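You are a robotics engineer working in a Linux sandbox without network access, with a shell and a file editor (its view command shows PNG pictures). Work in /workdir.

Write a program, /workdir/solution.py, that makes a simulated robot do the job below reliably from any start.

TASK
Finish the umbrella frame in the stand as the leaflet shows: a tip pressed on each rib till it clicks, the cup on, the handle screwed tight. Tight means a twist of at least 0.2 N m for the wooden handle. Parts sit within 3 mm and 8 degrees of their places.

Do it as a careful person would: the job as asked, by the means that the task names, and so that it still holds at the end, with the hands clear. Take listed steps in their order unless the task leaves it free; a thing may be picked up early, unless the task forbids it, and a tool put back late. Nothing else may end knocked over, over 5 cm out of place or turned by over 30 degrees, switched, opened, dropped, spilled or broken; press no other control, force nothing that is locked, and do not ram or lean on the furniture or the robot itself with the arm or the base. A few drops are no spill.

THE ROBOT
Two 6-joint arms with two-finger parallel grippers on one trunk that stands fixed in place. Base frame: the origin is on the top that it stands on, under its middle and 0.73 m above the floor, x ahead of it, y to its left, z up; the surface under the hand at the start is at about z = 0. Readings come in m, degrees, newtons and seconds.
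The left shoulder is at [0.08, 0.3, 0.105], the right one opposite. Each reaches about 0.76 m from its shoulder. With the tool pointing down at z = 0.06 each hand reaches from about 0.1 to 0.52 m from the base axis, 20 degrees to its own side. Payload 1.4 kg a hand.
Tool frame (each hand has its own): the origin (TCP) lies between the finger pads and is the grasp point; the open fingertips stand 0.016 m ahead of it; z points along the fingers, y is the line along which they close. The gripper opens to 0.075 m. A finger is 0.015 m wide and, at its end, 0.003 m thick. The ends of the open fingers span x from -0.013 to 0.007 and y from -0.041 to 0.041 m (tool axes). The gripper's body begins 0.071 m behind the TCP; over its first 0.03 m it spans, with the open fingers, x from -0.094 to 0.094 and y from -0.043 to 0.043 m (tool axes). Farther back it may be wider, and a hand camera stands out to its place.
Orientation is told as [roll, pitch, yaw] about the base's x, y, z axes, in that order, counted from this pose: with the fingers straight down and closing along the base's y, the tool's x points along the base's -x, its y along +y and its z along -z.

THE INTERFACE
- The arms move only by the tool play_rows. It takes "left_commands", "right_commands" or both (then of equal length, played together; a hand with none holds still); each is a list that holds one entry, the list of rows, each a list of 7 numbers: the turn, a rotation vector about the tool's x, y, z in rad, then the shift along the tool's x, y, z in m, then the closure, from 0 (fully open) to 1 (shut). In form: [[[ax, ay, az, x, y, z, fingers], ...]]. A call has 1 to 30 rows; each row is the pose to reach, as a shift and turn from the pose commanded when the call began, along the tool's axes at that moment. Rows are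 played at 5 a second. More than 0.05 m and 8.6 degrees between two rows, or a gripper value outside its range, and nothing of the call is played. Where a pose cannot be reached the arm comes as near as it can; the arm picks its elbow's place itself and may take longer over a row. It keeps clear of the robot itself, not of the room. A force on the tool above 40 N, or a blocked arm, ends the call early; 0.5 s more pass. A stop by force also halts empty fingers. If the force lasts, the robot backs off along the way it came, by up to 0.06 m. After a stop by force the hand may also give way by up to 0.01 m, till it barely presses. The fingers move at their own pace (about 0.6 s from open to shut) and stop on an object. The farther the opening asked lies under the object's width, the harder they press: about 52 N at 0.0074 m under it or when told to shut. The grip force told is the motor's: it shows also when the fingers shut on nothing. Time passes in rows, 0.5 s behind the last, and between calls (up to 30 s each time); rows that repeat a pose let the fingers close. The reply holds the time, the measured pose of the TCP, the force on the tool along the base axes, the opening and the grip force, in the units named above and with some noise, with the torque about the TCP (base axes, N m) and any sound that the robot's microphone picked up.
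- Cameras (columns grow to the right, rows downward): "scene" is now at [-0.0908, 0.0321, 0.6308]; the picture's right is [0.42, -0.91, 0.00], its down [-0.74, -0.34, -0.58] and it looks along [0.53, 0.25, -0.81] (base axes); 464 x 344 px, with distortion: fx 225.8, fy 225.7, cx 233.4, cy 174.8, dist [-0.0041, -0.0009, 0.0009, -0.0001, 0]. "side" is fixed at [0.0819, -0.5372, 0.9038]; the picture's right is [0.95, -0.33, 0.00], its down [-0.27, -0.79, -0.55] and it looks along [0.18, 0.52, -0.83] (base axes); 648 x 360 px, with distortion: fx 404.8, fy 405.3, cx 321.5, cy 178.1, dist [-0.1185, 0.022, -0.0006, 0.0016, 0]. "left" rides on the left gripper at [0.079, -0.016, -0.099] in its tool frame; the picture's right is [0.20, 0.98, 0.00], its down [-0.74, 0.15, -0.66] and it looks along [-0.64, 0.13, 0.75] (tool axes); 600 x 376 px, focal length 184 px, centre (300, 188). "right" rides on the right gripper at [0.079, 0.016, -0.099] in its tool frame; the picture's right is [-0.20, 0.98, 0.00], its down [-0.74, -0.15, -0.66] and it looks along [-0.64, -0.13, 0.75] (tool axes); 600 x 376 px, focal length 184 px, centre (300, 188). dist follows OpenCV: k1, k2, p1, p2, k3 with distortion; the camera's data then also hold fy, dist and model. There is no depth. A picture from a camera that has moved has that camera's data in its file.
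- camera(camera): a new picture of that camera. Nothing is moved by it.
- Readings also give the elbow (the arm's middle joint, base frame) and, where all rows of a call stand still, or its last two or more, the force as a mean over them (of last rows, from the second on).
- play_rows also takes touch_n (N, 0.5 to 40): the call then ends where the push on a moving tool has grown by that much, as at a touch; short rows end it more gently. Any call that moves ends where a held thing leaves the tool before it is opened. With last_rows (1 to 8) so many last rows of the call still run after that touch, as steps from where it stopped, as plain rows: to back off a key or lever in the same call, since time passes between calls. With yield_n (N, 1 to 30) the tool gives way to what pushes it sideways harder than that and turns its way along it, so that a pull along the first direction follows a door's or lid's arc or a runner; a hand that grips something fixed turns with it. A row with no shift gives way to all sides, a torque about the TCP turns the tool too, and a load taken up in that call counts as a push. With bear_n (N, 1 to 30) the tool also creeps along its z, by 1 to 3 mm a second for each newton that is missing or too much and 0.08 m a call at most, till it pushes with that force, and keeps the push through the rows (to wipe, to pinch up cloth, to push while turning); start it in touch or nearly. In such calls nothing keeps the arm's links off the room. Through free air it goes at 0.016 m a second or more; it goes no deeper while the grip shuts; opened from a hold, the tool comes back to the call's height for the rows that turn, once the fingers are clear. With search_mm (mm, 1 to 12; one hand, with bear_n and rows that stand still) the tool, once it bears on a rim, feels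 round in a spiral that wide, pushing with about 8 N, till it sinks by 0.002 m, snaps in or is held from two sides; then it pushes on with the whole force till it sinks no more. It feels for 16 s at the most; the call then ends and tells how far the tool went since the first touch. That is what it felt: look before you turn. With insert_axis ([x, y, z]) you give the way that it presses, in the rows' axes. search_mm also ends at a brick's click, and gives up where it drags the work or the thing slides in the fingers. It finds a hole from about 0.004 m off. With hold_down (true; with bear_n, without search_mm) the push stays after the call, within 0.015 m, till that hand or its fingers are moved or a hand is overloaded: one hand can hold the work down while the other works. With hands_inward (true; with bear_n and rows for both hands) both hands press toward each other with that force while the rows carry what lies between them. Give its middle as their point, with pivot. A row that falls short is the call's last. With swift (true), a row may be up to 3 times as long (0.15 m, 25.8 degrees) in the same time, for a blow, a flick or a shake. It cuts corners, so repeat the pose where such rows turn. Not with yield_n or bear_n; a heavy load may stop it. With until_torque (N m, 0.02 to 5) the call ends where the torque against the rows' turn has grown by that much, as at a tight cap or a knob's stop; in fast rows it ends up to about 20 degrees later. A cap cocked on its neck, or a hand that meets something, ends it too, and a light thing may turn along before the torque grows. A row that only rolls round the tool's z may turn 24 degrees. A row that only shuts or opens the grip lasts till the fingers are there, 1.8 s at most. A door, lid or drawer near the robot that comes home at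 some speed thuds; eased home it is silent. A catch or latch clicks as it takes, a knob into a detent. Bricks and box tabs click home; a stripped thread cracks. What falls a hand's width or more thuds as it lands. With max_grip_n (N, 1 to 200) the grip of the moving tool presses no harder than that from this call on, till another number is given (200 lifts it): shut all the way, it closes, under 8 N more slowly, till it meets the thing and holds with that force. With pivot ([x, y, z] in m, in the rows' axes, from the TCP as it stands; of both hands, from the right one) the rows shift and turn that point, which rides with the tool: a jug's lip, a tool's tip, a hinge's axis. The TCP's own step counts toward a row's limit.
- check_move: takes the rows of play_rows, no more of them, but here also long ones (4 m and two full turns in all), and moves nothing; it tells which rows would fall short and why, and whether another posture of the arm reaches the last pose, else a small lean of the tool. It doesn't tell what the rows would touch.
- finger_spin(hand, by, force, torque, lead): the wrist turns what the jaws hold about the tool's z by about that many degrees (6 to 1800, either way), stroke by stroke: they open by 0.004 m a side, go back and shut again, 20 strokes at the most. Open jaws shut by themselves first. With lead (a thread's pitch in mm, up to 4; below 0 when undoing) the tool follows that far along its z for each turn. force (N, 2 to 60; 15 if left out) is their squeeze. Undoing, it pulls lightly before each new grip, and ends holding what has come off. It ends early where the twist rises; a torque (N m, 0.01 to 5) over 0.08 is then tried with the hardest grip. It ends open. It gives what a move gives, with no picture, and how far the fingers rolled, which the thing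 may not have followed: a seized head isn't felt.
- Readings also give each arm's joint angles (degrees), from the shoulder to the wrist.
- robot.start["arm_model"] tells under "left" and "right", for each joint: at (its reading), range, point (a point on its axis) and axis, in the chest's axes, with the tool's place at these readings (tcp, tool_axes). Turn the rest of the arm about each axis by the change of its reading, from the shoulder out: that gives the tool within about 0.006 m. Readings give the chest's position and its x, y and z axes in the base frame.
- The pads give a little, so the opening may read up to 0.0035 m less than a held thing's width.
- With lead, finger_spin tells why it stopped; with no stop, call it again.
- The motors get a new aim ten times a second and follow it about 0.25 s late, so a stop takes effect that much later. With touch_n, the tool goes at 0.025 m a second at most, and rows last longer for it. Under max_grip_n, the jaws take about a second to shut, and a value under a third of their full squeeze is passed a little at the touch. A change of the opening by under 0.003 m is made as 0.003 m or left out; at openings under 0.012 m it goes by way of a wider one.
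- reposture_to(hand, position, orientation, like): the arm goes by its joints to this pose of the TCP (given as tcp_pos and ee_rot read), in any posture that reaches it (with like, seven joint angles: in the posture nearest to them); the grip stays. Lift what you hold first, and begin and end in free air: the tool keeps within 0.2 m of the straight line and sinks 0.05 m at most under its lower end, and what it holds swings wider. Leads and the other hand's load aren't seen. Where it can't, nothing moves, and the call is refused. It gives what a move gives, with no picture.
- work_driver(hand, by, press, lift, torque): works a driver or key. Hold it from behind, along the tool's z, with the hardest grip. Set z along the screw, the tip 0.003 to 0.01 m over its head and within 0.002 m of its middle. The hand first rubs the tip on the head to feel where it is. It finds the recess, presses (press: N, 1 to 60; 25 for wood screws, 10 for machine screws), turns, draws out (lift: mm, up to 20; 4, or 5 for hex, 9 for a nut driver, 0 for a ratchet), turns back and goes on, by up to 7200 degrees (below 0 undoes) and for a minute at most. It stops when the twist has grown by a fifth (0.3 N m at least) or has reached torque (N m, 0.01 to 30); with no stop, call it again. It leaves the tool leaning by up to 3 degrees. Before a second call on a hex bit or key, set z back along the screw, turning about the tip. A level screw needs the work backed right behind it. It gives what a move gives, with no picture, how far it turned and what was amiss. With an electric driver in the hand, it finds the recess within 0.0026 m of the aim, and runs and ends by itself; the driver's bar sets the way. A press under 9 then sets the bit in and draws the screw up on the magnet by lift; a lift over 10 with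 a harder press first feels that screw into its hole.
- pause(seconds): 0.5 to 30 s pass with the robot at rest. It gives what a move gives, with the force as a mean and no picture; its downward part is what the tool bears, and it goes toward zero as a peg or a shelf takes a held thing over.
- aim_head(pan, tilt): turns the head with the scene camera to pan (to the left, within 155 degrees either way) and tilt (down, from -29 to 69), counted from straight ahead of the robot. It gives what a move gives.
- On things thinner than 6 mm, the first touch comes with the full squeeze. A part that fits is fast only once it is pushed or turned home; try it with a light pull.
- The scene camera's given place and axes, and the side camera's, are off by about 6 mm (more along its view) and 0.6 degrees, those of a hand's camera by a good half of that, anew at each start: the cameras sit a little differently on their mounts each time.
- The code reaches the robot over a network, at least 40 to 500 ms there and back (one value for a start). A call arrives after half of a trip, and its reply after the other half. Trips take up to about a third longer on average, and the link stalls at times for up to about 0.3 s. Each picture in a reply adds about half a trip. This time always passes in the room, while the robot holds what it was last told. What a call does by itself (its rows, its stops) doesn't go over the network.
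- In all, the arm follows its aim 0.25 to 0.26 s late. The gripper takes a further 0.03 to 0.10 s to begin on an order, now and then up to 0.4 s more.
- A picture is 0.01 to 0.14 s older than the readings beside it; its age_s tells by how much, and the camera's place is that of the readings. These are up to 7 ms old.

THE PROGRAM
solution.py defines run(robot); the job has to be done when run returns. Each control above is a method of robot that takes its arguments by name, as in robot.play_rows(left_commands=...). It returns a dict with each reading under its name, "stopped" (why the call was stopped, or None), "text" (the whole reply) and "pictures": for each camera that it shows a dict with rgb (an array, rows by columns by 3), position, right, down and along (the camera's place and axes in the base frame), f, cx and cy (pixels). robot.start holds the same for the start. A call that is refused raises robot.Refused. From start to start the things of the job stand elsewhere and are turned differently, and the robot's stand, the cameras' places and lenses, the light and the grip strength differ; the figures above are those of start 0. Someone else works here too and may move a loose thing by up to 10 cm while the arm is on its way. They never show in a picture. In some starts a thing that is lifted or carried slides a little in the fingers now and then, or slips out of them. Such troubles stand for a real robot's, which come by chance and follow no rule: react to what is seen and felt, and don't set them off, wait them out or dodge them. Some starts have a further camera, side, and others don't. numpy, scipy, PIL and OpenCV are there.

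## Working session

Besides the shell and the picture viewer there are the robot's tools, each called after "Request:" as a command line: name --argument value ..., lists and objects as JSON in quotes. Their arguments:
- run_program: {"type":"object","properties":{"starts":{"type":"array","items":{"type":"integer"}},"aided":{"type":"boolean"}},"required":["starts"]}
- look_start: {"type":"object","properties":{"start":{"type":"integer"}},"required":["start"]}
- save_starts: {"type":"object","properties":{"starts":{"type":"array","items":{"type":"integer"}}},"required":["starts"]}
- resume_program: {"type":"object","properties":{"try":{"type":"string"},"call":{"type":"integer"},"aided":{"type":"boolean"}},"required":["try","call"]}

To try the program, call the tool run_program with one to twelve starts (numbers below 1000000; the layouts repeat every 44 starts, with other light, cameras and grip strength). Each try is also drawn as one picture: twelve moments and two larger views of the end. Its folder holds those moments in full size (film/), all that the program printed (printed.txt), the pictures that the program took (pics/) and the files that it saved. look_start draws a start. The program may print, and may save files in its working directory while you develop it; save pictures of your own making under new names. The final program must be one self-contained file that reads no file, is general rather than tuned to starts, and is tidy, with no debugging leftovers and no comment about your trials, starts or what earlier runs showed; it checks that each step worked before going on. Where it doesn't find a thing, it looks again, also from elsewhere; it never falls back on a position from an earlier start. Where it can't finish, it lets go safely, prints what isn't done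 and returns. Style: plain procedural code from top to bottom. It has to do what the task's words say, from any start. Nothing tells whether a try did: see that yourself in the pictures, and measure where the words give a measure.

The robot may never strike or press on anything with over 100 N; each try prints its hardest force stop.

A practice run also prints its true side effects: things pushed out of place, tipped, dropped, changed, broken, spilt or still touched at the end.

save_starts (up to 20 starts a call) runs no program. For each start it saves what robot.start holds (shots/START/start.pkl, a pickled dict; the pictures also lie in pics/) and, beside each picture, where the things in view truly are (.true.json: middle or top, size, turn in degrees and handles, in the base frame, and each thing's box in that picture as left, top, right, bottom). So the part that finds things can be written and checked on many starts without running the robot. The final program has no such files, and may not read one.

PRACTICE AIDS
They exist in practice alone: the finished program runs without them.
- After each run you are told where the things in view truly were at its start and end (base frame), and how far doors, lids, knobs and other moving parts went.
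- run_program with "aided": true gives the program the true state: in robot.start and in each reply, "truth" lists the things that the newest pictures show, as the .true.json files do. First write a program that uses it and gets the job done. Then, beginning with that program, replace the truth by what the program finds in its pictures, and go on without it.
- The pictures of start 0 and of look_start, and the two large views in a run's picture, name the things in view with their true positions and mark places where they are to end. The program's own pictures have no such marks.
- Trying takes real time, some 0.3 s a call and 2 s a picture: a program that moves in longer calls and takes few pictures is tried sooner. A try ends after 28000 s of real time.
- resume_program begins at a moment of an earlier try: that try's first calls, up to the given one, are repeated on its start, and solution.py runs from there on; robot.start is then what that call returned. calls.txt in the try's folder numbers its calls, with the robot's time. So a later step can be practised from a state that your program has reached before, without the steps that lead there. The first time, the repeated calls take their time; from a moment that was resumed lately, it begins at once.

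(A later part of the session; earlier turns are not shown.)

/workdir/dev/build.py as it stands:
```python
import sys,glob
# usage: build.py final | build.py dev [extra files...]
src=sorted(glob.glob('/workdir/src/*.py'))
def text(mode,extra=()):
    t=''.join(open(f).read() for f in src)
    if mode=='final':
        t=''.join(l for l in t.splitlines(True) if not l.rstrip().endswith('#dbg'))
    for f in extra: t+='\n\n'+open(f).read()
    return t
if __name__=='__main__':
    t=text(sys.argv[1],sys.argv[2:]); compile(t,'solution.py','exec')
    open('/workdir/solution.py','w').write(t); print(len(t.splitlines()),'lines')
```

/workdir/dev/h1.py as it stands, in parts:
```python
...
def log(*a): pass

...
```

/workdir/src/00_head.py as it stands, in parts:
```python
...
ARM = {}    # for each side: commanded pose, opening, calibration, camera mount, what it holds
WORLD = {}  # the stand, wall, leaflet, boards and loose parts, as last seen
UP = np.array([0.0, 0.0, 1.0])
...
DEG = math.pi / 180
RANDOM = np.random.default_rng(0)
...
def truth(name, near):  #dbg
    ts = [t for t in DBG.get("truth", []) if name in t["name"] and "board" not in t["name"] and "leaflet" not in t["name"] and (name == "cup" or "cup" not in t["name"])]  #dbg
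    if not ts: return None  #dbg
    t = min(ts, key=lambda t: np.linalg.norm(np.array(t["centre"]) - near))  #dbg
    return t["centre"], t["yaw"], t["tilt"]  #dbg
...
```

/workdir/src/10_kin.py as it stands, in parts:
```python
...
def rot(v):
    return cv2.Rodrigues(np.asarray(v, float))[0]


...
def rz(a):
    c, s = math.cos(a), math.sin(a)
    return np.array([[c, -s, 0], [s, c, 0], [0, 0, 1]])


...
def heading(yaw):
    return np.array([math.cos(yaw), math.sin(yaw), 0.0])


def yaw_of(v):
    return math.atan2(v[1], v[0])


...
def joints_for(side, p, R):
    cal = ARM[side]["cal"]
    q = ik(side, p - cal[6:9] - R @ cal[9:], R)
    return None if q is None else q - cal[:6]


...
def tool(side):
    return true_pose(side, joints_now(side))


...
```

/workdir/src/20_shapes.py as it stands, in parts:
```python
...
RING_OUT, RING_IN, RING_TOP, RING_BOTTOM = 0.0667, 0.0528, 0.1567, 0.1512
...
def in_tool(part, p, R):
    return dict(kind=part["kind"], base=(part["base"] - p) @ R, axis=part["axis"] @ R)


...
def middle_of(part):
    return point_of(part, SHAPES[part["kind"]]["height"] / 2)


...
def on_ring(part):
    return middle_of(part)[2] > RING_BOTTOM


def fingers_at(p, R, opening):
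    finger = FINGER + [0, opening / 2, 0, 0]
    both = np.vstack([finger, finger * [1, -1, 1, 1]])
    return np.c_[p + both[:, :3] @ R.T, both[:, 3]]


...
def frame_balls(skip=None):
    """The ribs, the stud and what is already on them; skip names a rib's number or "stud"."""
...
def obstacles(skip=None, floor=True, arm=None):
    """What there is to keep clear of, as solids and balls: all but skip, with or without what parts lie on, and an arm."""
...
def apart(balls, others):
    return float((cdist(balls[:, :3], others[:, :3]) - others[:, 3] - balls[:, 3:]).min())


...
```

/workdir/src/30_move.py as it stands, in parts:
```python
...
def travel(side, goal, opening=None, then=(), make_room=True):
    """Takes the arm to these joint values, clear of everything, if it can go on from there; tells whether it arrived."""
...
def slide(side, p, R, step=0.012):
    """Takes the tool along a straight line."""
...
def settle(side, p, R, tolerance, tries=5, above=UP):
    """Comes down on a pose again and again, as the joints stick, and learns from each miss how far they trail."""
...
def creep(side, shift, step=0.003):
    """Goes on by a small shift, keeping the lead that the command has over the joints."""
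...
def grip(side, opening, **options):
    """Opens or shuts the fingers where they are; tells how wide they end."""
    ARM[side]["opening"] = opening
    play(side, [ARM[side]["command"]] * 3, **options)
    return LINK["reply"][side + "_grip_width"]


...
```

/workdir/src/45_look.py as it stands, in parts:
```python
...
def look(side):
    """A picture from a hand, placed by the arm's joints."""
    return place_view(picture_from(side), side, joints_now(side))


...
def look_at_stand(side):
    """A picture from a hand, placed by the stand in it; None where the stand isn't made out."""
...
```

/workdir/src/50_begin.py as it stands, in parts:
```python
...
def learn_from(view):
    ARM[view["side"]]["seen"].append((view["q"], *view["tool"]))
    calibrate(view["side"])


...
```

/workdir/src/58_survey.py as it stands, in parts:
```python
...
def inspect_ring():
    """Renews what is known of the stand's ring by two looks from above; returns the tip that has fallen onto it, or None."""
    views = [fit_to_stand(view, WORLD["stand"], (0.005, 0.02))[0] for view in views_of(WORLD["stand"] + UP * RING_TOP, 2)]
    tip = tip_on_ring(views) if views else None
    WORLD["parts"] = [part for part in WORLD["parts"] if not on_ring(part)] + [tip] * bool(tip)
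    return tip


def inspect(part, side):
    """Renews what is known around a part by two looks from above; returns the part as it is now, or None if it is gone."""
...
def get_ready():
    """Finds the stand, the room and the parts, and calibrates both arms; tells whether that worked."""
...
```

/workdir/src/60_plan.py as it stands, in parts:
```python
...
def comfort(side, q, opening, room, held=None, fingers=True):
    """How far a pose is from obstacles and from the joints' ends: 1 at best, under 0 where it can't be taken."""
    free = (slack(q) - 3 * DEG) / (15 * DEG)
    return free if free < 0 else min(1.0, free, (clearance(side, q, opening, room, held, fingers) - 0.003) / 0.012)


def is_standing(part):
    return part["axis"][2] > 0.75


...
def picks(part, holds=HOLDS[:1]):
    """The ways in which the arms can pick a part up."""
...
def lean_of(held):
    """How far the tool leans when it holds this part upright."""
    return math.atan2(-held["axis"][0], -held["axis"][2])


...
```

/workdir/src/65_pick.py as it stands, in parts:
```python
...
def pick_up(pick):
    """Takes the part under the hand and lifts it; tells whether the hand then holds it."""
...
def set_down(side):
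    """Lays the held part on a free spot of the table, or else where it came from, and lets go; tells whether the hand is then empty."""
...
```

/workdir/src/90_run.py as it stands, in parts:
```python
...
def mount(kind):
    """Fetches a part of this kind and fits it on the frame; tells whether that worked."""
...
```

```bash
cd /workdir; cat > dev/y9.py <<'EOF'
def lay_on_ring():
    lying = [p for p in WORLD["parts"] if p["kind"] == "tip" and not is_standing(p)]
    def good(o): return not o["rough"] and abs(o["skew"]) < 5 and 45 * DEG < abs(lean_of(in_tool(o["part"], o["p"], o["R"]))) < 65 * DEG
    for plan in sorted((o for p in lying for o in picks(p) if good(o)), key=lambda o: -o["merit"])[:4]:
        part = inspect(plan["part"], plan["side"])
        options = sorted((o for o in picks(part) if good(o)), key=lambda o: -o["merit"]) if part else []
        pick = next(filter(reach_for, options[:3]), None)
        if pick and pick_up(pick): break
    else: return log("COULD NOT SET UP")
    side, held, found = pick["side"], ARM[pick["side"]]["held"], []
    for k, flip, roll in itertools.product(range(8), (0, math.pi), (0, -0.2, 0.2, -0.4, 0.4)):
        a = (k + 0.5) * math.pi / 4
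        R = rz(a + math.pi / 2 + flip - yaw_of(pick["R"] @ held["axis"])) @ pick["R"]
        R = rot(R @ held["axis"] * roll) @ R
        p = WORLD["stand"] + 0.0595 * heading(a) + UP * (RING_TOP + 0.0075) - R @ middle_of(held)
        merit = min(comfort(side, joints_for(side, p + UP * z, R), 0.02, obstacles(floor=False), fingers=z > 0) for z in (0, 0.05))
        if merit > 0 and apart(fingers_at(p, R, 0.02), frame_balls()) > 0.001: found.append((min(merit, 0.3) + RANDOM.random() * 0.3 - abs(roll), p, R))
    for merit, p, R in sorted(found, key=lambda f: -f[0]):
        if travel(side, joints_for(side, p + UP * 0.05, R), then=[joints_for(side, p, R)]):
            for view in filter(None, [look_at_stand(side)]): learn_from(view)
            slide(side, p + UP * 0.012, R); settle(side, p + UP * 0.004, R, 0.001); creep(side, p - tool(side)[0])
            ARM[side]["held"] = None
            grip(side, 0.02); slide(side, p + UP * 0.05, R); look(side)
            return log("LAID", truth("tip", p))
    log("NO PLACE", len(found)); set_down(side)


def assemble():
    get_ready(); all(map(mount, ["tip"] * 3)); lay_on_ring()
    inspect_ring()
    WORLD["parts"] = [part for part in WORLD["parts"] if part["kind"] != "tip" or on_ring(part)]
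    if any(map(on_ring, WORLD["parts"])):
        mount("tip")
    inspect_ring()
EOF
python3 dev/build.py dev dev/y9.py
```

```text
2382 lines
```

Request:
run_program --starts '[100,101,105,107,92,93,103,108]' --aided true

```text
start 100: the program ran to its end; ended at 528 s after 321 calls; force stops 0; side effects: none; picture: runs/056_start100/film.png
truly, at the start (base frame, m): silver tip cup middle [0.189, 0.087, 0.008], turned 60.0 degrees; red rib tip middle [0.229, -0.024, 0.005], turned 103.0 degrees; red rib tip middle [0.326, -0.069, 0.005], turned 17.0 degrees; red rib tip middle [0.312, 0.25, 0.026], turned -90.0 degrees; red rib tip middle [0.312, 0.19, 0.026], turned -90.0 degrees; red rib tip middle [0.362, 0.25, 0.026], turned -90.0 degrees; red rib tip middle [0.362, 0.19, 0.026], turned -90.0 degrees; red rib tip middle [0.418, 0.112, 0.005], turned -26.0 degrees; red rib tip middle [0.434, 0.217, 0.017], turned 0.0 degrees; wooden handle middle [0.44, -0.059, 0.015], turned -99.0 degrees; tip board middle [0.337, 0.22, 0.01], turned -90.0 degrees; tipping leaflet middle [0.572, -0.24, 0.133], turned -90.0 degrees; handle board middle [0.308, -0.164, 0.012], turned -106.0 degrees; frame stand middle [0.337, 0.02, 0.105], turned -90.0 degrees
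truly, at the end (base frame, m): silver tip cup middle [0.189, 0.087, 0.008], turned 60.0 degrees; red rib tip middle [0.229, -0.024, 0.005], turned 103.0 degrees; red rib tip middle [0.326, -0.069, 0.005], turned 17.0 degrees; red rib tip middle [0.295, 0.062, 0.186], turned -138.0 degrees; red rib tip middle [0.379, 0.062, 0.186], turned -124.0 degrees; red rib tip middle [0.337, 0.08, 0.186], turned -126.0 degrees; red rib tip middle [0.362, 0.191, 0.026], turned -90.0 degrees; red rib tip middle [0.418, 0.112, 0.005], turned -26.0 degrees; red rib tip middle [0.277, 0.02, 0.186], turned 168.0 degrees; wooden handle middle [0.44, -0.059, 0.015], turned -99.0 degrees
Not done: 4 of the tips; the cup; the handle; screwing the handle tight.

start 101: the program ran to its end; ended at 376 s after 222 calls; force stops 0; side effects: none; picture: runs/056_start101/film.png
truly, at the start (base frame, m): silver tip cup middle [0.227, -0.035, 0.008], turned 73.0 degrees; red rib tip middle [0.26, -0.257, 0.005], turned -46.0 degrees; red rib tip middle [0.245, 0.05, 0.005], turned -80.0 degrees; red rib tip middle [0.362, 0.1, 0.026], turned -90.0 degrees; red rib tip middle [0.362, 0.04, 0.026], turned -90.0 degrees; red rib tip middle [0.412, 0.1, 0.026], turned -90.0 degrees; red rib tip middle [0.412, 0.04, 0.026], turned -90.0 degrees; red rib tip middle [0.515, -0.063, 0.005], turned -101.0 degrees; red rib tip middle [0.148, 0.105, 0.005], turned 164.0 degrees; wooden handle middle [0.278, -0.133, 0.015], turned 117.0 degrees; handle board middle [0.389, -0.321, 0.012], turned -73.0 degrees; frame stand middle [0.387, -0.13, 0.105], turned -90.0 degrees; tipping leaflet middle [0.614, -0.414, 0.133], turned -85.0 degrees; tip board middle [0.387, 0.07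, 0.01], turned -90.0 degrees
truly, at the end (base frame, m): silver tip cup middle [0.227, -0.035, 0.008], turned 73.0 degrees; red rib tip middle [0.26, -0.257, 0.005], turned -46.0 degrees; red rib tip middle [0.245, 0.05, 0.005], turned -80.0 degrees; red rib tip middle [0.429, -0.172, 0.186], turned -123.0 degrees; red rib tip middle [0.429, -0.088, 0.186], turned -66.0 degrees; red rib tip middle [0.447, -0.13, 0.186], turned -66.0 degrees; red rib tip middle [0.515, -0.063, 0.005], turned -101.0 degrees; red rib tip middle [0.176, 0.083, 0.005], turned -175.0 degrees; wooden handle middle [0.278, -0.133, 0.015], turned 117.0 degrees
Not done: 5 of the tips; the cup; the handle; screwing the handle tight.

start 105: the program ran to its end; ended at 414 s after 240 calls; force stops 0; side effects: none; picture: runs/056_start105/film.png
truly, at the start (base frame, m): silver tip cup middle [0.131, 0.107, 0.008], turned 29.0 degrees; red rib tip middle [0.46, 0.467, 0.005], turned 119.0 degrees; red rib tip middle [0.473, 0.218, 0.005], turned 83.0 degrees; red rib tip middle [0.312, 0.35, 0.026], turned -90.0 degrees; red rib tip middle [0.312, 0.29, 0.026], turned -90.0 degrees; red rib tip middle [0.389, 0.214, 0.005], turned 125.0 degrees; red rib tip middle [0.519, 0.277, 0.005], turned 74.0 degrees; wooden handle middle [0.158, -0.042, 0.015], turned 111.0 degrees; tip board middle [0.287, 0.32, 0.01], turned -90.0 degrees; tipping leaflet middle [0.518, -0.168, 0.133], turned -92.0 degrees; frame stand middle [0.287, 0.12, 0.105], turned -90.0 degrees; handle board middle [0.312, -0.04, 0.012], turned -89.0 degrees
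truly, at the end (base frame, m): silver tip cup middle [0.131, 0.107, 0.008], turned 29.0 degrees; red rib tip middle [0.473, 0.218, 0.005], turned 83.0 degrees; red rib tip middle [0.329, 0.162, 0.186], turned -159.0 degrees; red rib tip middle [0.329, 0.078, 0.186], turned -155.0 degrees; red rib tip middle [0.347, 0.12, 0.186], turned -171.0 degrees; red rib tip middle [0.389, 0.214, 0.005], turned 125.0 degrees; red rib tip middle [0.311, 0.065, 0.161], turned 20.0 degrees; wooden handle middle [0.158, -0.042, 0.015], turned 111.0 degrees; tip board middle [0.286, 0.32, 0.01], turned -90.0 degrees
Not done: 5 of the tips; the cup; the handle; screwing the handle tight.

start 107: the program ran to its end; ended at 366 s after 240 calls; force stops 0; side effects: none; picture: runs/056_start107/film.png
truly, at the start (base frame, m): silver tip cup middle [0.478, 0.03, 0.008], turned -21.0 degrees; red rib tip middle [0.208, 0.274, 0.005], turned -161.0 degrees; red rib tip middle [0.525, 0.266, 0.005], turned 153.0 degrees; red rib tip middle [0.362, 0.2, 0.026], turned -90.0 degrees; red rib tip middle [0.362, 0.14, 0.026], turned -90.0 degrees; red rib tip middle [0.206, 0.162, 0.005], turned 62.0 degrees; red rib tip middle [0.169, 0.196, 0.005], turned 149.0 degrees; wooden handle middle [0.156, -0.02, 0.015], turned 154.0 degrees; tipping leaflet middle [0.557, -0.301, 0.133], turned -83.0 degrees; handle board middle [0.338, -0.191, 0.012], turned -101.0 degrees; tip board middle [0.337, 0.17, 0.01], turned -90.0 degrees; frame stand middle [0.337, -0.03, 0.105], turned -90.0 degrees
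truly, at the end (base frame, m): silver tip cup middle [0.478, 0.03, 0.008], turned -21.0 degrees; red rib tip middle [0.208, 0.274, 0.005], turned -161.0 degrees; red rib tip middle [0.379, -0.072, 0.186], turned -129.0 degrees; red rib tip middle [0.337, -0.09, 0.186], turned -138.0 degrees; red rib tip middle [0.397, -0.03, 0.186], turned -63.0 degrees; red rib tip middle [0.316, 0.022, 0.161], turned 20.0 degrees; red rib tip middle [0.169, 0.196, 0.005], turned 149.0 degrees; wooden handle middle [0.156, -0.02, 0.015], turned 154.0 degrees
Not done: 5 of the tips; the cup; the handle; screwing the handle tight.

start 92: the program ran to its end; ended at 486 s after 307 calls; force stops 0; side effects: none; picture: runs/056_start92/film.png
truly, at the start (base frame, m): silver tip cup middle [0.248, -0.193, 0.008], turned -122.0 degrees; red rib tip middle [0.471, 0.076, 0.005], turned 14.0 degrees; red rib tip middle [0.342, 0.255, 0.005], turned -138.0 degrees; red rib tip middle [0.312, 0.2, 0.026], turned -90.0 degrees; red rib tip middle [0.312, 0.14, 0.026], turned -90.0 degrees; red rib tip middle [0.362, 0.2, 0.026], turned -90.0 degrees; red rib tip middle [0.362, 0.14, 0.026], turned -90.0 degrees; red rib tip middle [0.305, 0.172, 0.017], turned 33.0 degrees; red rib tip middle [0.136, 0.139, 0.005], turned 175.0 degrees; wooden handle middle [0.361, -0.188, 0.027], turned 164.0 degrees; handle board middle [0.339, -0.22, 0.012], turned -105.0 degrees; tipping leaflet middle [0.561, -0.31, 0.133], turned -84.0 degrees; tip board middle [0.337, 0.17, 0.01], turned -90.0 degrees; frame stand middle [0.337, -0.03, 0.105], turned -90.0 degrees
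truly, at the end (base frame, m): silver tip cup middle [0.248, -0.193, 0.008], turned -122.0 degrees; red rib tip middle [0.379, 0.012, 0.186], turned -156.0 degrees; red rib tip middle [0.295, 0.012, 0.186], turned -48.0 degrees; red rib tip middle [0.337, 0.03, 0.186], turned -117.0 degrees; red rib tip middle [0.277, -0.03, 0.186], turned 177.0 degrees; red rib tip middle [0.136, 0.139, 0.005], turned 175.0 degrees; wooden handle middle [0.361, -0.188, 0.027], turned 164.0 degrees
Not done: 4 of the tips; the cup; the handle; screwing the handle tight.

start 93: the program ran to its end; ended at 489 s after 289 calls; force stops 0; side effects: none; picture: runs/056_start93/film.png
truly, at the start (base frame, m): silver tip cup middle [0.191, -0.079, 0.008], turned -13.0 degrees; red rib tip middle [0.37, 0.351, 0.005], turned -122.0 degrees; red rib tip middle [0.246, 0.066, 0.005], turned -2.0 degrees; red rib tip middle [0.312, 0.3, 0.026], turned -90.0 degrees; red rib tip middle [0.312, 0.24, 0.026], turned -90.0 degrees; red rib tip middle [0.362, 0.3, 0.026], turned -90.0 degrees; red rib tip middle [0.362, 0.24, 0.026], turned -90.0 degrees; wooden handle middle [0.281, -0.031, 0.015], turned 153.0 degrees; tip board middle [0.337, 0.27, 0.01], turned -90.0 degrees; tipping leaflet middle [0.559, -0.177, 0.133], turned -85.0 degrees; handle board middle [0.351, -0.133, 0.012], turned -91.0 degrees; frame stand middle [0.337, 0.07, 0.105], turned -90.0 degrees
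truly, at the end (base frame, m): silver tip cup middle [0.191, -0.079, 0.008], turned -13.0 degrees; red rib tip middle [0.295, 0.028, 0.186], turned 150.0 degrees; red rib tip middle [0.246, 0.066, 0.005], turned -2.0 degrees; red rib tip middle [0.337, 0.01, 0.186], turned -138.0 degrees; red rib tip middle [0.397, 0.07, 0.186], turned -36.0 degrees; red rib tip middle [0.361, 0.3, 0.026], turned -90.0 degrees; red rib tip middle [0.379, 0.028, 0.186], turned -126.0 degrees; red rib tip middle [0.499, 0.213, 0.005], turned 129.0 degrees; wooden handle middle [0.281, -0.031, 0.015], turned 153.0 degrees
Not done: 4 of the tips; the cup; the handle; screwing the handle tight.

start 103: the program ran to its end; ended at 463 s after 261 calls; force stops 0; side effects: none; picture: runs/056_start103/film.png
truly, at the start (base frame, m): silver tip cup middle [0.237, -0.095, 0.008], turned 2.0 degrees; red rib tip middle [0.508, -0.028, 0.005], turned 136.0 degrees; red rib tip middle [0.236, 0.157, 0.005], turned 32.0 degrees; red rib tip middle [0.362, 0.15, 0.026], turned -90.0 degrees; red rib tip middle [0.362, 0.09, 0.026], turned -90.0 degrees; red rib tip middle [0.412, 0.15, 0.026], turned -90.0 degrees; red rib tip middle [0.412, 0.09, 0.026], turned -90.0 degrees; red rib tip middle [0.626, -0.001, 0.005], turned 59.0 degrees; red rib tip middle [0.279, -0.176, 0.005], turned -92.0 degrees; wooden handle middle [0.427, -0.35, 0.015], turned -67.0 degrees; handle board middle [0.376, -0.277, 0.012], turned -105.0 degrees; tip board middle [0.387, 0.12, 0.01], turned -90.0 degrees; tipping leaflet middle [0.618, -0.312, 0.133], turned -86.0 degrees; frame stand middle [0.387, -0.08, 0.105], turned -90.0 degrees
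truly, at the end (base frame, m): silver tip cup middle [0.237, -0.095, 0.008], turned 2.0 degrees; red rib tip middle [0.508, -0.028, 0.005], turned 136.0 degrees; red rib tip middle [0.338, -0.092, 0.02], turned 145.0 degrees; red rib tip middle [0.43, -0.038, 0.186], turned -54.0 degrees; red rib tip middle [0.429, -0.122, 0.186], turned -82.0 degrees; red rib tip middle [0.447, -0.08, 0.186], turned -96.0 degrees; red rib tip middle [0.412, 0.089, 0.026], turned -90.0 degrees; red rib tip middle [0.626, -0.001, 0.005], turned 59.0 degrees; red rib tip middle [0.279, -0.176, 0.005], turned -92.0 degrees; wooden handle middle [0.427, -0.35, 0.015], turned -67.0 degrees
Not done: 5 of the tips; the cup; the handle; screwing the handle tight.

start 108: the program ran to its end; ended at 377 s after 231 calls; force stops 0; side effects: none; picture: runs/056_start108/film.png
truly, at the start (base frame, m): silver tip cup middle [0.145, -0.101, 0.008], turned 9.0 degrees; red rib tip middle [0.125, 0.223, 0.005], turned 126.0 degrees; red rib tip middle [0.133, 0.056, 0.005], turned -128.0 degrees; red rib tip middle [0.262, 0.2, 0.026], turned -90.0 degrees; red rib tip middle [0.262, 0.14, 0.026], turned -90.0 degrees; red rib tip middle [0.312, 0.2, 0.026], turned -90.0 degrees; red rib tip middle [0.312, 0.14, 0.026], turned -90.0 degrees; red rib tip middle [0.225, 0.188, 0.017], turned 110.0 degrees; red rib tip middle [0.184, 0.101, 0.005], turned -119.0 degrees; wooden handle middle [0.204, -0.153, 0.015], turned -78.0 degrees; tipping leaflet middle [0.518, -0.262, 0.133], turned -94.0 degrees; handle board middle [0.276, -0.231, 0.012], turned -97.0 degrees; tip board middle [0.287, 0.17, 0.01], turned -90.0 degrees; frame stand middle [0.287, -0.03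, 0.105], turned -90.0 degrees
truly, at the end (base frame, m): silver tip cup middle [0.145, -0.101, 0.008], turned 9.0 degrees; red rib tip middle [0.125, 0.223, 0.005], turned 126.0 degrees; red rib tip middle [0.251, 0.329, 0.005], turned -1.0 degrees; red rib tip middle [0.329, 0.012, 0.186], turned -138.0 degrees; red rib tip middle [0.245, 0.012, 0.186], turned -149.0 degrees; red rib tip middle [0.287, 0.03, 0.186], turned 162.0 degrees; red rib tip middle [0.312, 0.14, 0.026], turned -90.0 degrees; red rib tip middle [0.225, 0.188, 0.017], turned 110.0 degrees; red rib tip middle [0.184, 0.101, 0.005], turned -119.0 degrees; wooden handle middle [0.204, -0.153, 0.015], turned -78.0 degrees
Not done: 5 of the tips; the cup; the handle; screwing the handle tight.
```

```bash
cd /workdir/dev; for s in 100 92 93 105 107 103 101 108; do echo "#### $s"; P="LAID|NO PLACE|COULD NOT|on ring|PICK|PLAN|between|===|Error" W=170 ./sm2 056 $s | tail -n 14; done
```

```text
#### 100
[196] === MOUNTED tip 3
[202] PICK tip [436. 220. 17.] yaw -135 s0.74 f0.33 err [-2.1 2. -0. ] 82 left m0.81 d0.61 skew 0 lean -51 open 31.6 back True
[212] between: miss [ 1.5 1.7 -1. ]
[228] LAID ([0.38, 0.063, 0.186], -124.0, 1)
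[238] on ring tip [394. 38. 162.] yaw 100 s0.00 f0.00 err [-0.2 0.3 0.9] 85 [0.32 0.4 ] [0.99, 0.86]
[238] PLAN tip [394. 38. 162.] yaw 100 s0.70 f0.00 err [-0.2 0.3 0.9] 85 left value 0.27
[248] on ring tip [394. 37. 162.] yaw 100 s0.00 f0.00 err [-0.2 0.3 0.8] 85 [0.32 0.46] [0.99, 0.88]
[248] PICK tip [394. 37. 162.] yaw 100 s0.70 f0.00 err [-0.2 0.3 0.8] 85 left m0.35 d0.27 skew 13 lean -61 open 22.5 back True
[256] PLAN tip [394. 37. 162.] yaw 100 s0.70 f0.00 err [-0.2 0.3 0.8] 85 left value 0.08
[266] on ring tip [394. 38. 162.] yaw 99 s0.00 f0.00 err [-0.3 0.4 0.8] 85 [0.43 0.34] [0.87, 0.98]
[266] PICK tip [394. 38. 162.] yaw 99 s0.70 f0.00 err [-0.3 0.4 0.8] 85 left m0.11 d0.08 skew 13 lean -61 open 22.5 back True
[278] between: miss [ 0.8 -0.9 0.4]
[309] === MOUNTED tip 4
[319] on ring tip [358. 89. 162.] yaw -159 s0.00 f0.00 err [ 17. 8.5 -23.5] 0 [0.18 0.05] [0.3, 0.0]
#### 92
[153] PICK tip [313. 202. 25.] yaw -110 tilt 0 s0.81 f0.55 err [-2.9 2.3 -0.6] 0 left m1.01 d1.01 skew 0 lean 40 open 31.6 back True
[163] between: miss [-0.2 -1.3 -0.3]
[193] === MOUNTED tip 1
[204] PICK tip [307. 174. 17.] yaw -147 s0.75 f0.38 err [-2.2 2. 0.1] 85 right m0.88 d0.50 skew 0 lean -62 open 31.6 back True
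[217] between: miss [-6.7 -0.3 3.1]
[224] between: miss [ 2.4 -0.2 0.9]
[236] LAID ([0.364, -0.081, 0.161], 22.0, 85)
[244] on ring tip [368. -82. 162.] yaw -158 s0.00 f0.00 err [-0. -0.4 1.1] 85 [0.58 0.55] [1.0, 0.88]
[244] PLAN tip [368. -82. 162.] yaw -158 s0.70 f0.00 err [-0. -0.4 1.1] 85 right value 0.28
[254] on ring tip [368. -82. 162.] yaw -158 s0.00 f0.00 err [ 0.1 -0.5 1. ] 85 [0.41 0.54] [1.0, 0.97]
[254] PICK tip [368. -82. 162.] yaw -158 s0.70 f0.00 err [ 0.1 -0.5 1. ] 85 right m0.44 d0.28 skew 0 lean -51 open 19.6 back True
[266] between: miss [ 0.4 0.5 -0.3]
[295] === MOUNTED tip 4
[305] on ring tip [394. -40. 162.] yaw -98 s0.00 f0.00 err [ 10.5 -51.8 -24. ] 0 [0.23 0.27] [0.0, 0.0]
#### 93
[134] PLAN tip [314. 301. 25.] yaw -128 tilt 0 s0.82 f0.42 err [-51.9 1.2 -0.6] 0 left value 1.01
[140] PICK tip [312. 302. 25.] yaw -98 tilt 0 s0.75 f0.51 err [-3.6 2.2 -0.6] 0 left m1.01 d1.01 skew 0 lean 40 open 31.6 back True
[148] between: miss [-0.7 -0.1 0.1]
[180] === MOUNTED tip 6
[186] PICK tip [370. 353. 5.] yaw 57 s0.79 f0.48 err [-3.4 2.1 0.1] 85 left m0.34 d0.34 skew 0 lean 62 open 31.6 back True
[197] between: miss [-0.8 0.3 -0.5]
[214] LAID ([0.318, 0.12, 0.161], 21.0, 85)
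[224] on ring tip [321. 120. 162.] yaw -159 s0.00 f0.00 err [-0.5 0.3 1.1] 85 [0.49 0.51] [1.0, 0.98]
[224] PLAN tip [321. 120. 162.] yaw -159 s0.70 f0.00 err [-0.5 0.3 1.1] 85 left value 0.48
[234] on ring tip [321. 120. 162.] yaw -158 s0.00 f0.00 err [-0.4 0.2 1.1] 85 [0.5 0.5] [1.0, 0.98]
[234] PICK tip [321. 120. 162.] yaw -158 s0.70 f0.00 err [-0.4 0.2 1.1] 85 left m0.48 d0.48 skew 0 lean 51 open 19.6 back True
[249] between: miss [ 1.2 0.3 -1.6]
[277] === MOUNTED tip 5
[287] on ring tip [276. 71. 162.] yaw -66 s0.00 f0.00 err [-23.1 43.6 -23.9] 1 [0. 0.32] [0.0, 0.18]
#### 105
[104] === MOUNTED tip 7
[104] PLAN tip [316. 350. 26.] yaw -98 tilt 0 s0.95 f0.49 err [-0.6 1.3 -0.5] 0 left value 1.07
[110] PICK tip [313. 351. 26.] yaw -57 tilt 0 s0.77 f0.58 err [-3.3 2.2 -0.5] 0 left m1.10 d1.07 skew 0 lean 28 open 31.6 back True
[118] between: miss [-0. 0.1 -0.7]
[145] === MOUNTED tip 0
[145] PLAN tip [262. 353. 25.] yaw -78 tilt 0 s0.80 f0.34 err [-131.3 139.9 20.4] 85 left value 1.07
[151] PICK tip [263. 351. 26.] yaw -45 tilt 0 s0.75 f0.48 err [-3.4 1.5 -0.5] 0 left m1.10 d1.07 skew 0 lean 28 open 31.6 back True
[159] between: miss [-0.4 -0.1 -0.2]
[184] === MOUNTED tip 1
[190] PICK tip [522. 277. 5.] yaw -105 s0.82 f0.44 err [-1. 1.5 -0.2] 85 left m0.95 d0.95 skew 0 lean 61 open 31.6 back True
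[201] between: miss [-1.1 -0.5 -0.5]
[219] LAID ([0.311, 0.065, 0.161], 20.0, 85)
[227] on ring tip [316. 59. 162.] yaw 166 s0.00 f0.00 err [ 0.9 -4.8 1. ] 85 [0.57 0. ] [0.82, 0.0]
[238] on ring tip [316. 64. 162.] yaw -160 s0.00 f0.00 err [0.2 0.2 1. ] 85 [0.56 0.33] [1.0, 0.93]
#### 107
[92] === MOUNTED tip 7
[92] PLAN tip [362. 140. 25.] yaw 176 tilt 0 s0.86 f0.56 err [-3.7 -0.2 -0.6] 0 left value 1.01
[98] PICK tip [363. 140. 25.] yaw 161 tilt 0 s0.81 f0.55 err [-2.6 -0.3 -0.7] 0 left m1.01 d1.01 skew 0 lean 40 open 31.6 back True
[106] between: miss [-1.6 -0.1 -1. ]
[137] === MOUNTED tip 0
[137] PLAN tip [363. 200. 25.] yaw -117 tilt 0 s0.83 f0.38 err [47. 60.2 -0.6] 0 left value 1.01
[143] PICK tip [363. 200. 25.] yaw -161 tilt 0 s0.82 f0.53 err [-2.7 0.5 -0.6] 0 left m1.01 d1.01 skew 0 lean 40 open 31.6 back True
[154] between: miss [ 0.4 1. -0.2]
[184] === MOUNTED tip 6
[190] PICK tip [208. 161. 5.] yaw -118 s0.77 f0.58 err [-1.5 -0.7 0.2] 85 left m0.95 d0.95 skew 0 lean 62 open 31.6 back True
[201] between: miss [-1. 0.2 -0.5]
[217] LAID ([0.316, 0.022, 0.161], 20.0, 85)
[228] on ring tip [320. 22. 162.] yaw -160 s0.00 f0.00 err [ 0. -0. 0.8] 85 [0.46 0. ] [1.0, 0.0]
[238] on ring tip [320. 22. 162.] yaw -161 s0.00 f0.00 err [ 0.1 -0.3 1.3] 85 [0.52 0.35] [1.0, 0.98]
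#### 103
[104] PICK tip [412. 149. 25.] yaw 122 tilt 1 s0.64 f0.32 err [-3.2 -0.6 -0.6] 0 right m1.01 d1.01 skew 0 lean 40 open 31.6 back True
[116] between: miss [ 0.9 -0.6 -0. ]
[143] === MOUNTED tip 0
[143] PLAN tip [362. 150. 25.] yaw 64 tilt 0 s0.72 f0.30 err [-3. -0.6 -0.6] 0 right value 1.01
[151] PICK tip [362. 151. 25.] yaw -154 tilt 0 s0.68 f0.32 err [-3.2 1. -0.6] 0 right m0.83 d0.83 skew 0 lean 40 open 23.6 back True
[160] between: miss [-1.2 1.7 -2.4]
[165] between: miss [-3.8 0.5 -3.3]
[170] between: miss [ 1.7 -0.9 0. ]
[207] === MOUNTED tip 1
[213] PICK tip [236. 157. 5.] yaw 122 s0.74 f0.43 err [-3.1 -0.4 -0. ] 85 left m0.45 d0.27 skew 0 lean -62 open 31.6 back True
[225] between: miss [-0.7 0.5 0.3]
[239] LAID ([0.43, -0.038, 0.186], -54.0, 1)
[249] on ring tip [444. -82. 162.] yaw -88 s0.00 f0.00 err [ -6.5 -2.2 -24.3] 0 [0.26 0.11] [0.0, 0.0]
[259] on ring tip [444. -83. 162.] yaw -89 s0.00 f0.00 err [ -6.5 -2.8 -24.2] 0 [0.25 0.16] [0.0, 0.0]
#### 101
[85] === MOUNTED tip 7
[85] PLAN tip [412. 41. 25.] yaw -173 tilt 0 s0.83 f0.62 err [-5.6 1.5 -0.7] 0 right value 1.01
[93] PICK tip [417. 39. 26.] yaw -28 tilt 0 s0.75 f0.58 err [-1.2 -0. -0.4] 0 right m1.01 d1.01 skew 0 lean 40 open 31.6 back True
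[102] between: miss [ 1.7 -0.2 1.2]
[130] === MOUNTED tip 0
[130] PLAN tip [366. 39. 26.] yaw -72 tilt 0 s0.79 f0.44 err [-1.8 0.6 -0.4] 0 right value 1.01
[138] PICK tip [366. 41. 26.] yaw 45 tilt 0 s0.76 f0.54 err [-1.7 2.4 -0.5] 0 right m1.01 d1.01 skew 0 lean 40 open 31.6 back True
[147] between: miss [ 1.1 -1.2 -0.2]
[175] === MOUNTED tip 1
[183] PICK tip [150. 109. 5.] yaw -15 s0.76 f0.36 err [-3.6 5. 0.3] 85 left m0.95 d0.95 skew 0 lean 62 open 31.6 back True
[195] between: miss [-0.6 1.2 -0.3]
[198] NO PLACE 0
[212] on ring tip [ 447. -135. 162.] yaw 84 s0.00 f0.00 err [ -6.4 -4.7 -24.4] 0 [0.27 0.2 ] [0.0, 0.0]
[218] on ring tip [ 447. -135. 162.] yaw 84 s0.00 f0.00 err [ -6.2 -4.1 -24.4] 0 [0.27 0.2 ] [0.0, 0.0]
#### 108
[92] === MOUNTED tip 3
[92] PLAN tip [313. 201. 26.] yaw -103 tilt 0 s0.95 f0.52 err [-2.2 -0.1 -0.5] 0 left value 1.02
[98] PICK tip [312. 202. 25.] yaw -62 tilt 0 s0.80 f0.61 err [-3. 1.5 -0.6] 0 left m1.10 d1.02 skew 0 lean 28 open 31.6 back True
[106] between: miss [ 0.5 0.3 -1.2]
[131] === MOUNTED tip 2
[131] PLAN tip [262. 203. 26.] yaw -29 tilt 0 s0.91 f0.50 err [-2.9 2.1 -0.5] 0 left value 1.01
[137] PICK tip [262. 202. 25.] yaw 30 tilt 0 s0.79 f0.60 err [-3. 0.7 -0.6] 0 left m1.01 d1.01 skew 0 lean 40 open 31.6 back True
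[145] between: miss [ 0.1 0.6 -0.4]
[176] === MOUNTED tip 1
[187] PICK tip [134. 59. 5.] yaw 52 s0.72 f0.44 err [-2.5 1.7 0.2] 85 left m0.79 d0.79 skew 0 lean 62 open 31.6 back True
[200] between: miss [-0.7 2.3 -0.3]
[203] NO PLACE 0
[219] on ring tip [345. -30. 162.] yaw -89 s0.00 f0.00 err [ 12.5 -43.2 -24.4] 1 [0.4 0.09] [0.0, 0.0]
[229] on ring tip [344. -38. 162.] yaw 77 s0.00 f0.00 err [ 11.5 -51.1 -24.2] 1 [0.38 0.16] [0.0, 0.0]
```

```bash
cd /workdir; cat dev/y9.py; diff -r dev/bak/053 src; wc -l src/*
```

```text
def lay_on_ring():
    lying = [p for p in WORLD["parts"] if p["kind"] == "tip" and not is_standing(p)]
    def good(o): return not o["rough"] and abs(o["skew"]) < 5 and 45 * DEG < abs(lean_of(in_tool(o["part"], o["p"], o["R"]))) < 65 * DEG
    for plan in sorted((o for p in lying for o in picks(p) if good(o)), key=lambda o: -o["merit"])[:4]:
        part = inspect(plan["part"], plan["side"])
        options = sorted((o for o in picks(part) if good(o)), key=lambda o: -o["merit"]) if part else []
        pick = next(filter(reach_for, options[:3]), None)
        if pick and pick_up(pick): break
    else: return log("COULD NOT SET UP")
    side, held, found = pick["side"], ARM[pick["side"]]["held"], []
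    for k, flip, roll in itertools.product(range(8), (0, math.pi), (0, -0.2, 0.2, -0.4, 0.4)):
        a = (k + 0.5) * math.pi / 4
        R = rz(a + math.pi / 2 + flip - yaw_of(pick["R"] @ held["axis"])) @ pick["R"]
        R = rot(R @ held["axis"] * roll) @ R
        p = WORLD["stand"] + 0.0595 * heading(a) + UP * (RING_TOP + 0.0075) - R @ middle_of(held)
        merit = min(comfort(side, joints_for(side, p + UP * z, R), 0.02, obstacles(floor=False), fingers=z > 0) for z in (0, 0.05))
        if merit > 0 and apart(fingers_at(p, R, 0.02), frame_balls()) > 0.001: found.append((min(merit, 0.3) + RANDOM.random() * 0.3 - abs(roll), p, R))
    for merit, p, R in sorted(found, key=lambda f: -f[0]):
        if travel(side, joints_for(side, p + UP * 0.05, R), then=[joints_for(side, p, R)]):
            for view in filter(None, [look_at_stand(side)]): learn_from(view)
            slide(side, p + UP * 0.012, R); settle(side, p + UP * 0.004, R, 0.001); creep(side, p - tool(side)[0])
            ARM[side]["held"] = None
            grip(side, 0.02); slide(side, p + UP * 0.05, R); look(side)
            return log("LAID", truth("tip", p))
    log("NO PLACE", len(found)); set_down(side)


def assemble():
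    get_ready(); all(map(mount, ["tip"] * 3)); lay_on_ring()
    inspect_ring()
    WORLD["parts"] = [part for part in WORLD["parts"] if part["kind"] != "tip" or on_ring(part)]
    if any(map(on_ring, WORLD["parts"])):
        mount("tip")
    inspect_ring()
diff -r dev/bak/053/20_shapes.py src/20_shapes.py
97a98,101
> def on_ring(part):
>     return middle_of(part)[2] > RING_BOTTOM
> 
> 
173c177
<     """What there is to keep clear of, as solids and balls: all but skip, with or without the floor, and an arm."""
---
>     """What there is to keep clear of, as solids and balls: all but skip, with or without what parts lie on, and an arm."""
177c181
<     balls = [np.vstack([RING, posts]) + np.r_[stand, 0], frame_balls(skip), *map(board_pegs, WORLD["boards"])]
---
>     balls = [posts + np.r_[stand, 0], frame_balls(skip), *map(board_pegs, WORLD["boards"])]
179a184
>         balls.append(RING + np.r_[stand, 0])
diff -r dev/bak/053/30_move.py src/30_move.py
160a161,162
>     if any(q is None for q in (goal, *then)):
>         return False
diff -r dev/bak/053/58_survey.py src/58_survey.py
37a38,55
> def tip_on_ring(views):
>     """The tip that these views show lying on the stand's ring, or None."""
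>     spots = RING[:, :3] + WORLD["stand"] + UP * 0.008
>     seed = spots[np.argmax(sum(visible(view, spots + UP * 0.003) * seen_as(view, "tip", spots) for view in views))]
>     poses = [dict(kind="tip", axis=axis, base=seed - axis * SHAPES["tip"]["height"] / 2) for axis in LYING[:20]]
>     part, scores = track(views, poses, level_grid((-0.01, -0.01), (0.0101, 0.0101), 0.001).reshape(-1, 3), (0.005, 0.0005, 0.02, 0.3))
>     log("   on ring", show(part), np.round(scores, 2), [round(covers(view, part), 2) for view in views])  #dbg
>     return dict(part, score=0.7) if min(covers(view, part) for view in views) > 0.6 else None
> 
> 
> def inspect_ring():
>     """Renews what is known of the stand's ring by two looks from above; returns the tip that has fallen onto it, or None."""
>     views = [fit_to_stand(view, WORLD["stand"], (0.005, 0.02))[0] for view in views_of(WORLD["stand"] + UP * RING_TOP, 2)]
>     tip = tip_on_ring(views) if views else None
>     WORLD["parts"] = [part for part in WORLD["parts"] if not on_ring(part)] + [tip] * bool(tip)
>     return tip
> 
> 
89c107
<     """Looks for a part that isn't where it was: near a spot, from the head, and last with the hands all over the table."""
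---
>     """Looks for a part that isn't where it was: near a spot, from the head, on the ring, and last with the hands all over the table."""
97a116,117
>     if kind == "tip" and not found():
>         inspect_ring()
diff -r dev/bak/053/60_plan.py src/60_plan.py
47c47,48
<         rise = (support_under(balls[:, :3], balls[:, 3] + margin) + balls[:, 3] - balls[:, 2]).max()
---
>         under = RING_TOP + 0.002 if on_ring(part) else support_under(balls[:, :3], balls[:, 3] + margin)
>         rise = (under + balls[:, 3] - balls[:, 2]).max()
51c52
<             return dict(p=p + UP * max(rise, 0), R=R, opening=opening, touches=rise > -0.001, merit=merit)
---
>             return dict(p=p + UP * max(rise, 0), R=R, opening=opening, touches=rise > -0.001 and not on_ring(part), merit=merit)
diff -r dev/bak/053/65_pick.py src/65_pick.py
62c62,65
<     floor, level = (pick["p"][2], grip_point(pick["part"])[2]) if pick["touches"] else (None, None)
---
>     floor = pick["p"][2] if pick["touches"] else None
>     level = grip_point(pick["part"])[2] if pick["touches"] or on_ring(pick["part"]) else None
>     for view in filter(None, [look_at_stand(side)]) if on_ring(pick["part"]) else ():
>         learn_from(view)
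diff -r dev/bak/053/90_run.py src/90_run.py
15c15
<         part = inspect(plan["part"], plan["side"])
---
>         part = inspect_ring() if on_ring(plan["part"]) else inspect(plan["part"], plan["side"])
17,18c17,18
<         on_peg = part and kind == "tip" and is_standing(part)
<         if part and not on_peg and (not options or misses > 2) and nudge(part):
---
>         pushable = part and not on_ring(part) and not (kind == "tip" and is_standing(part))
>         if pushable and (not options or misses > 2) and nudge(part):
    62 src/00_head.py
   171 src/10_kin.py
   210 src/20_shapes.py
   250 src/30_move.py
   284 src/40_see.py
    88 src/45_look.py
    69 src/50_begin.py
   244 src/55_find.py
   155 src/58_survey.py
   250 src/60_plan.py
   160 src/65_pick.py
   246 src/70_fit.py
    79 src/80_screw.py
    78 src/90_run.py
  2346 total
```

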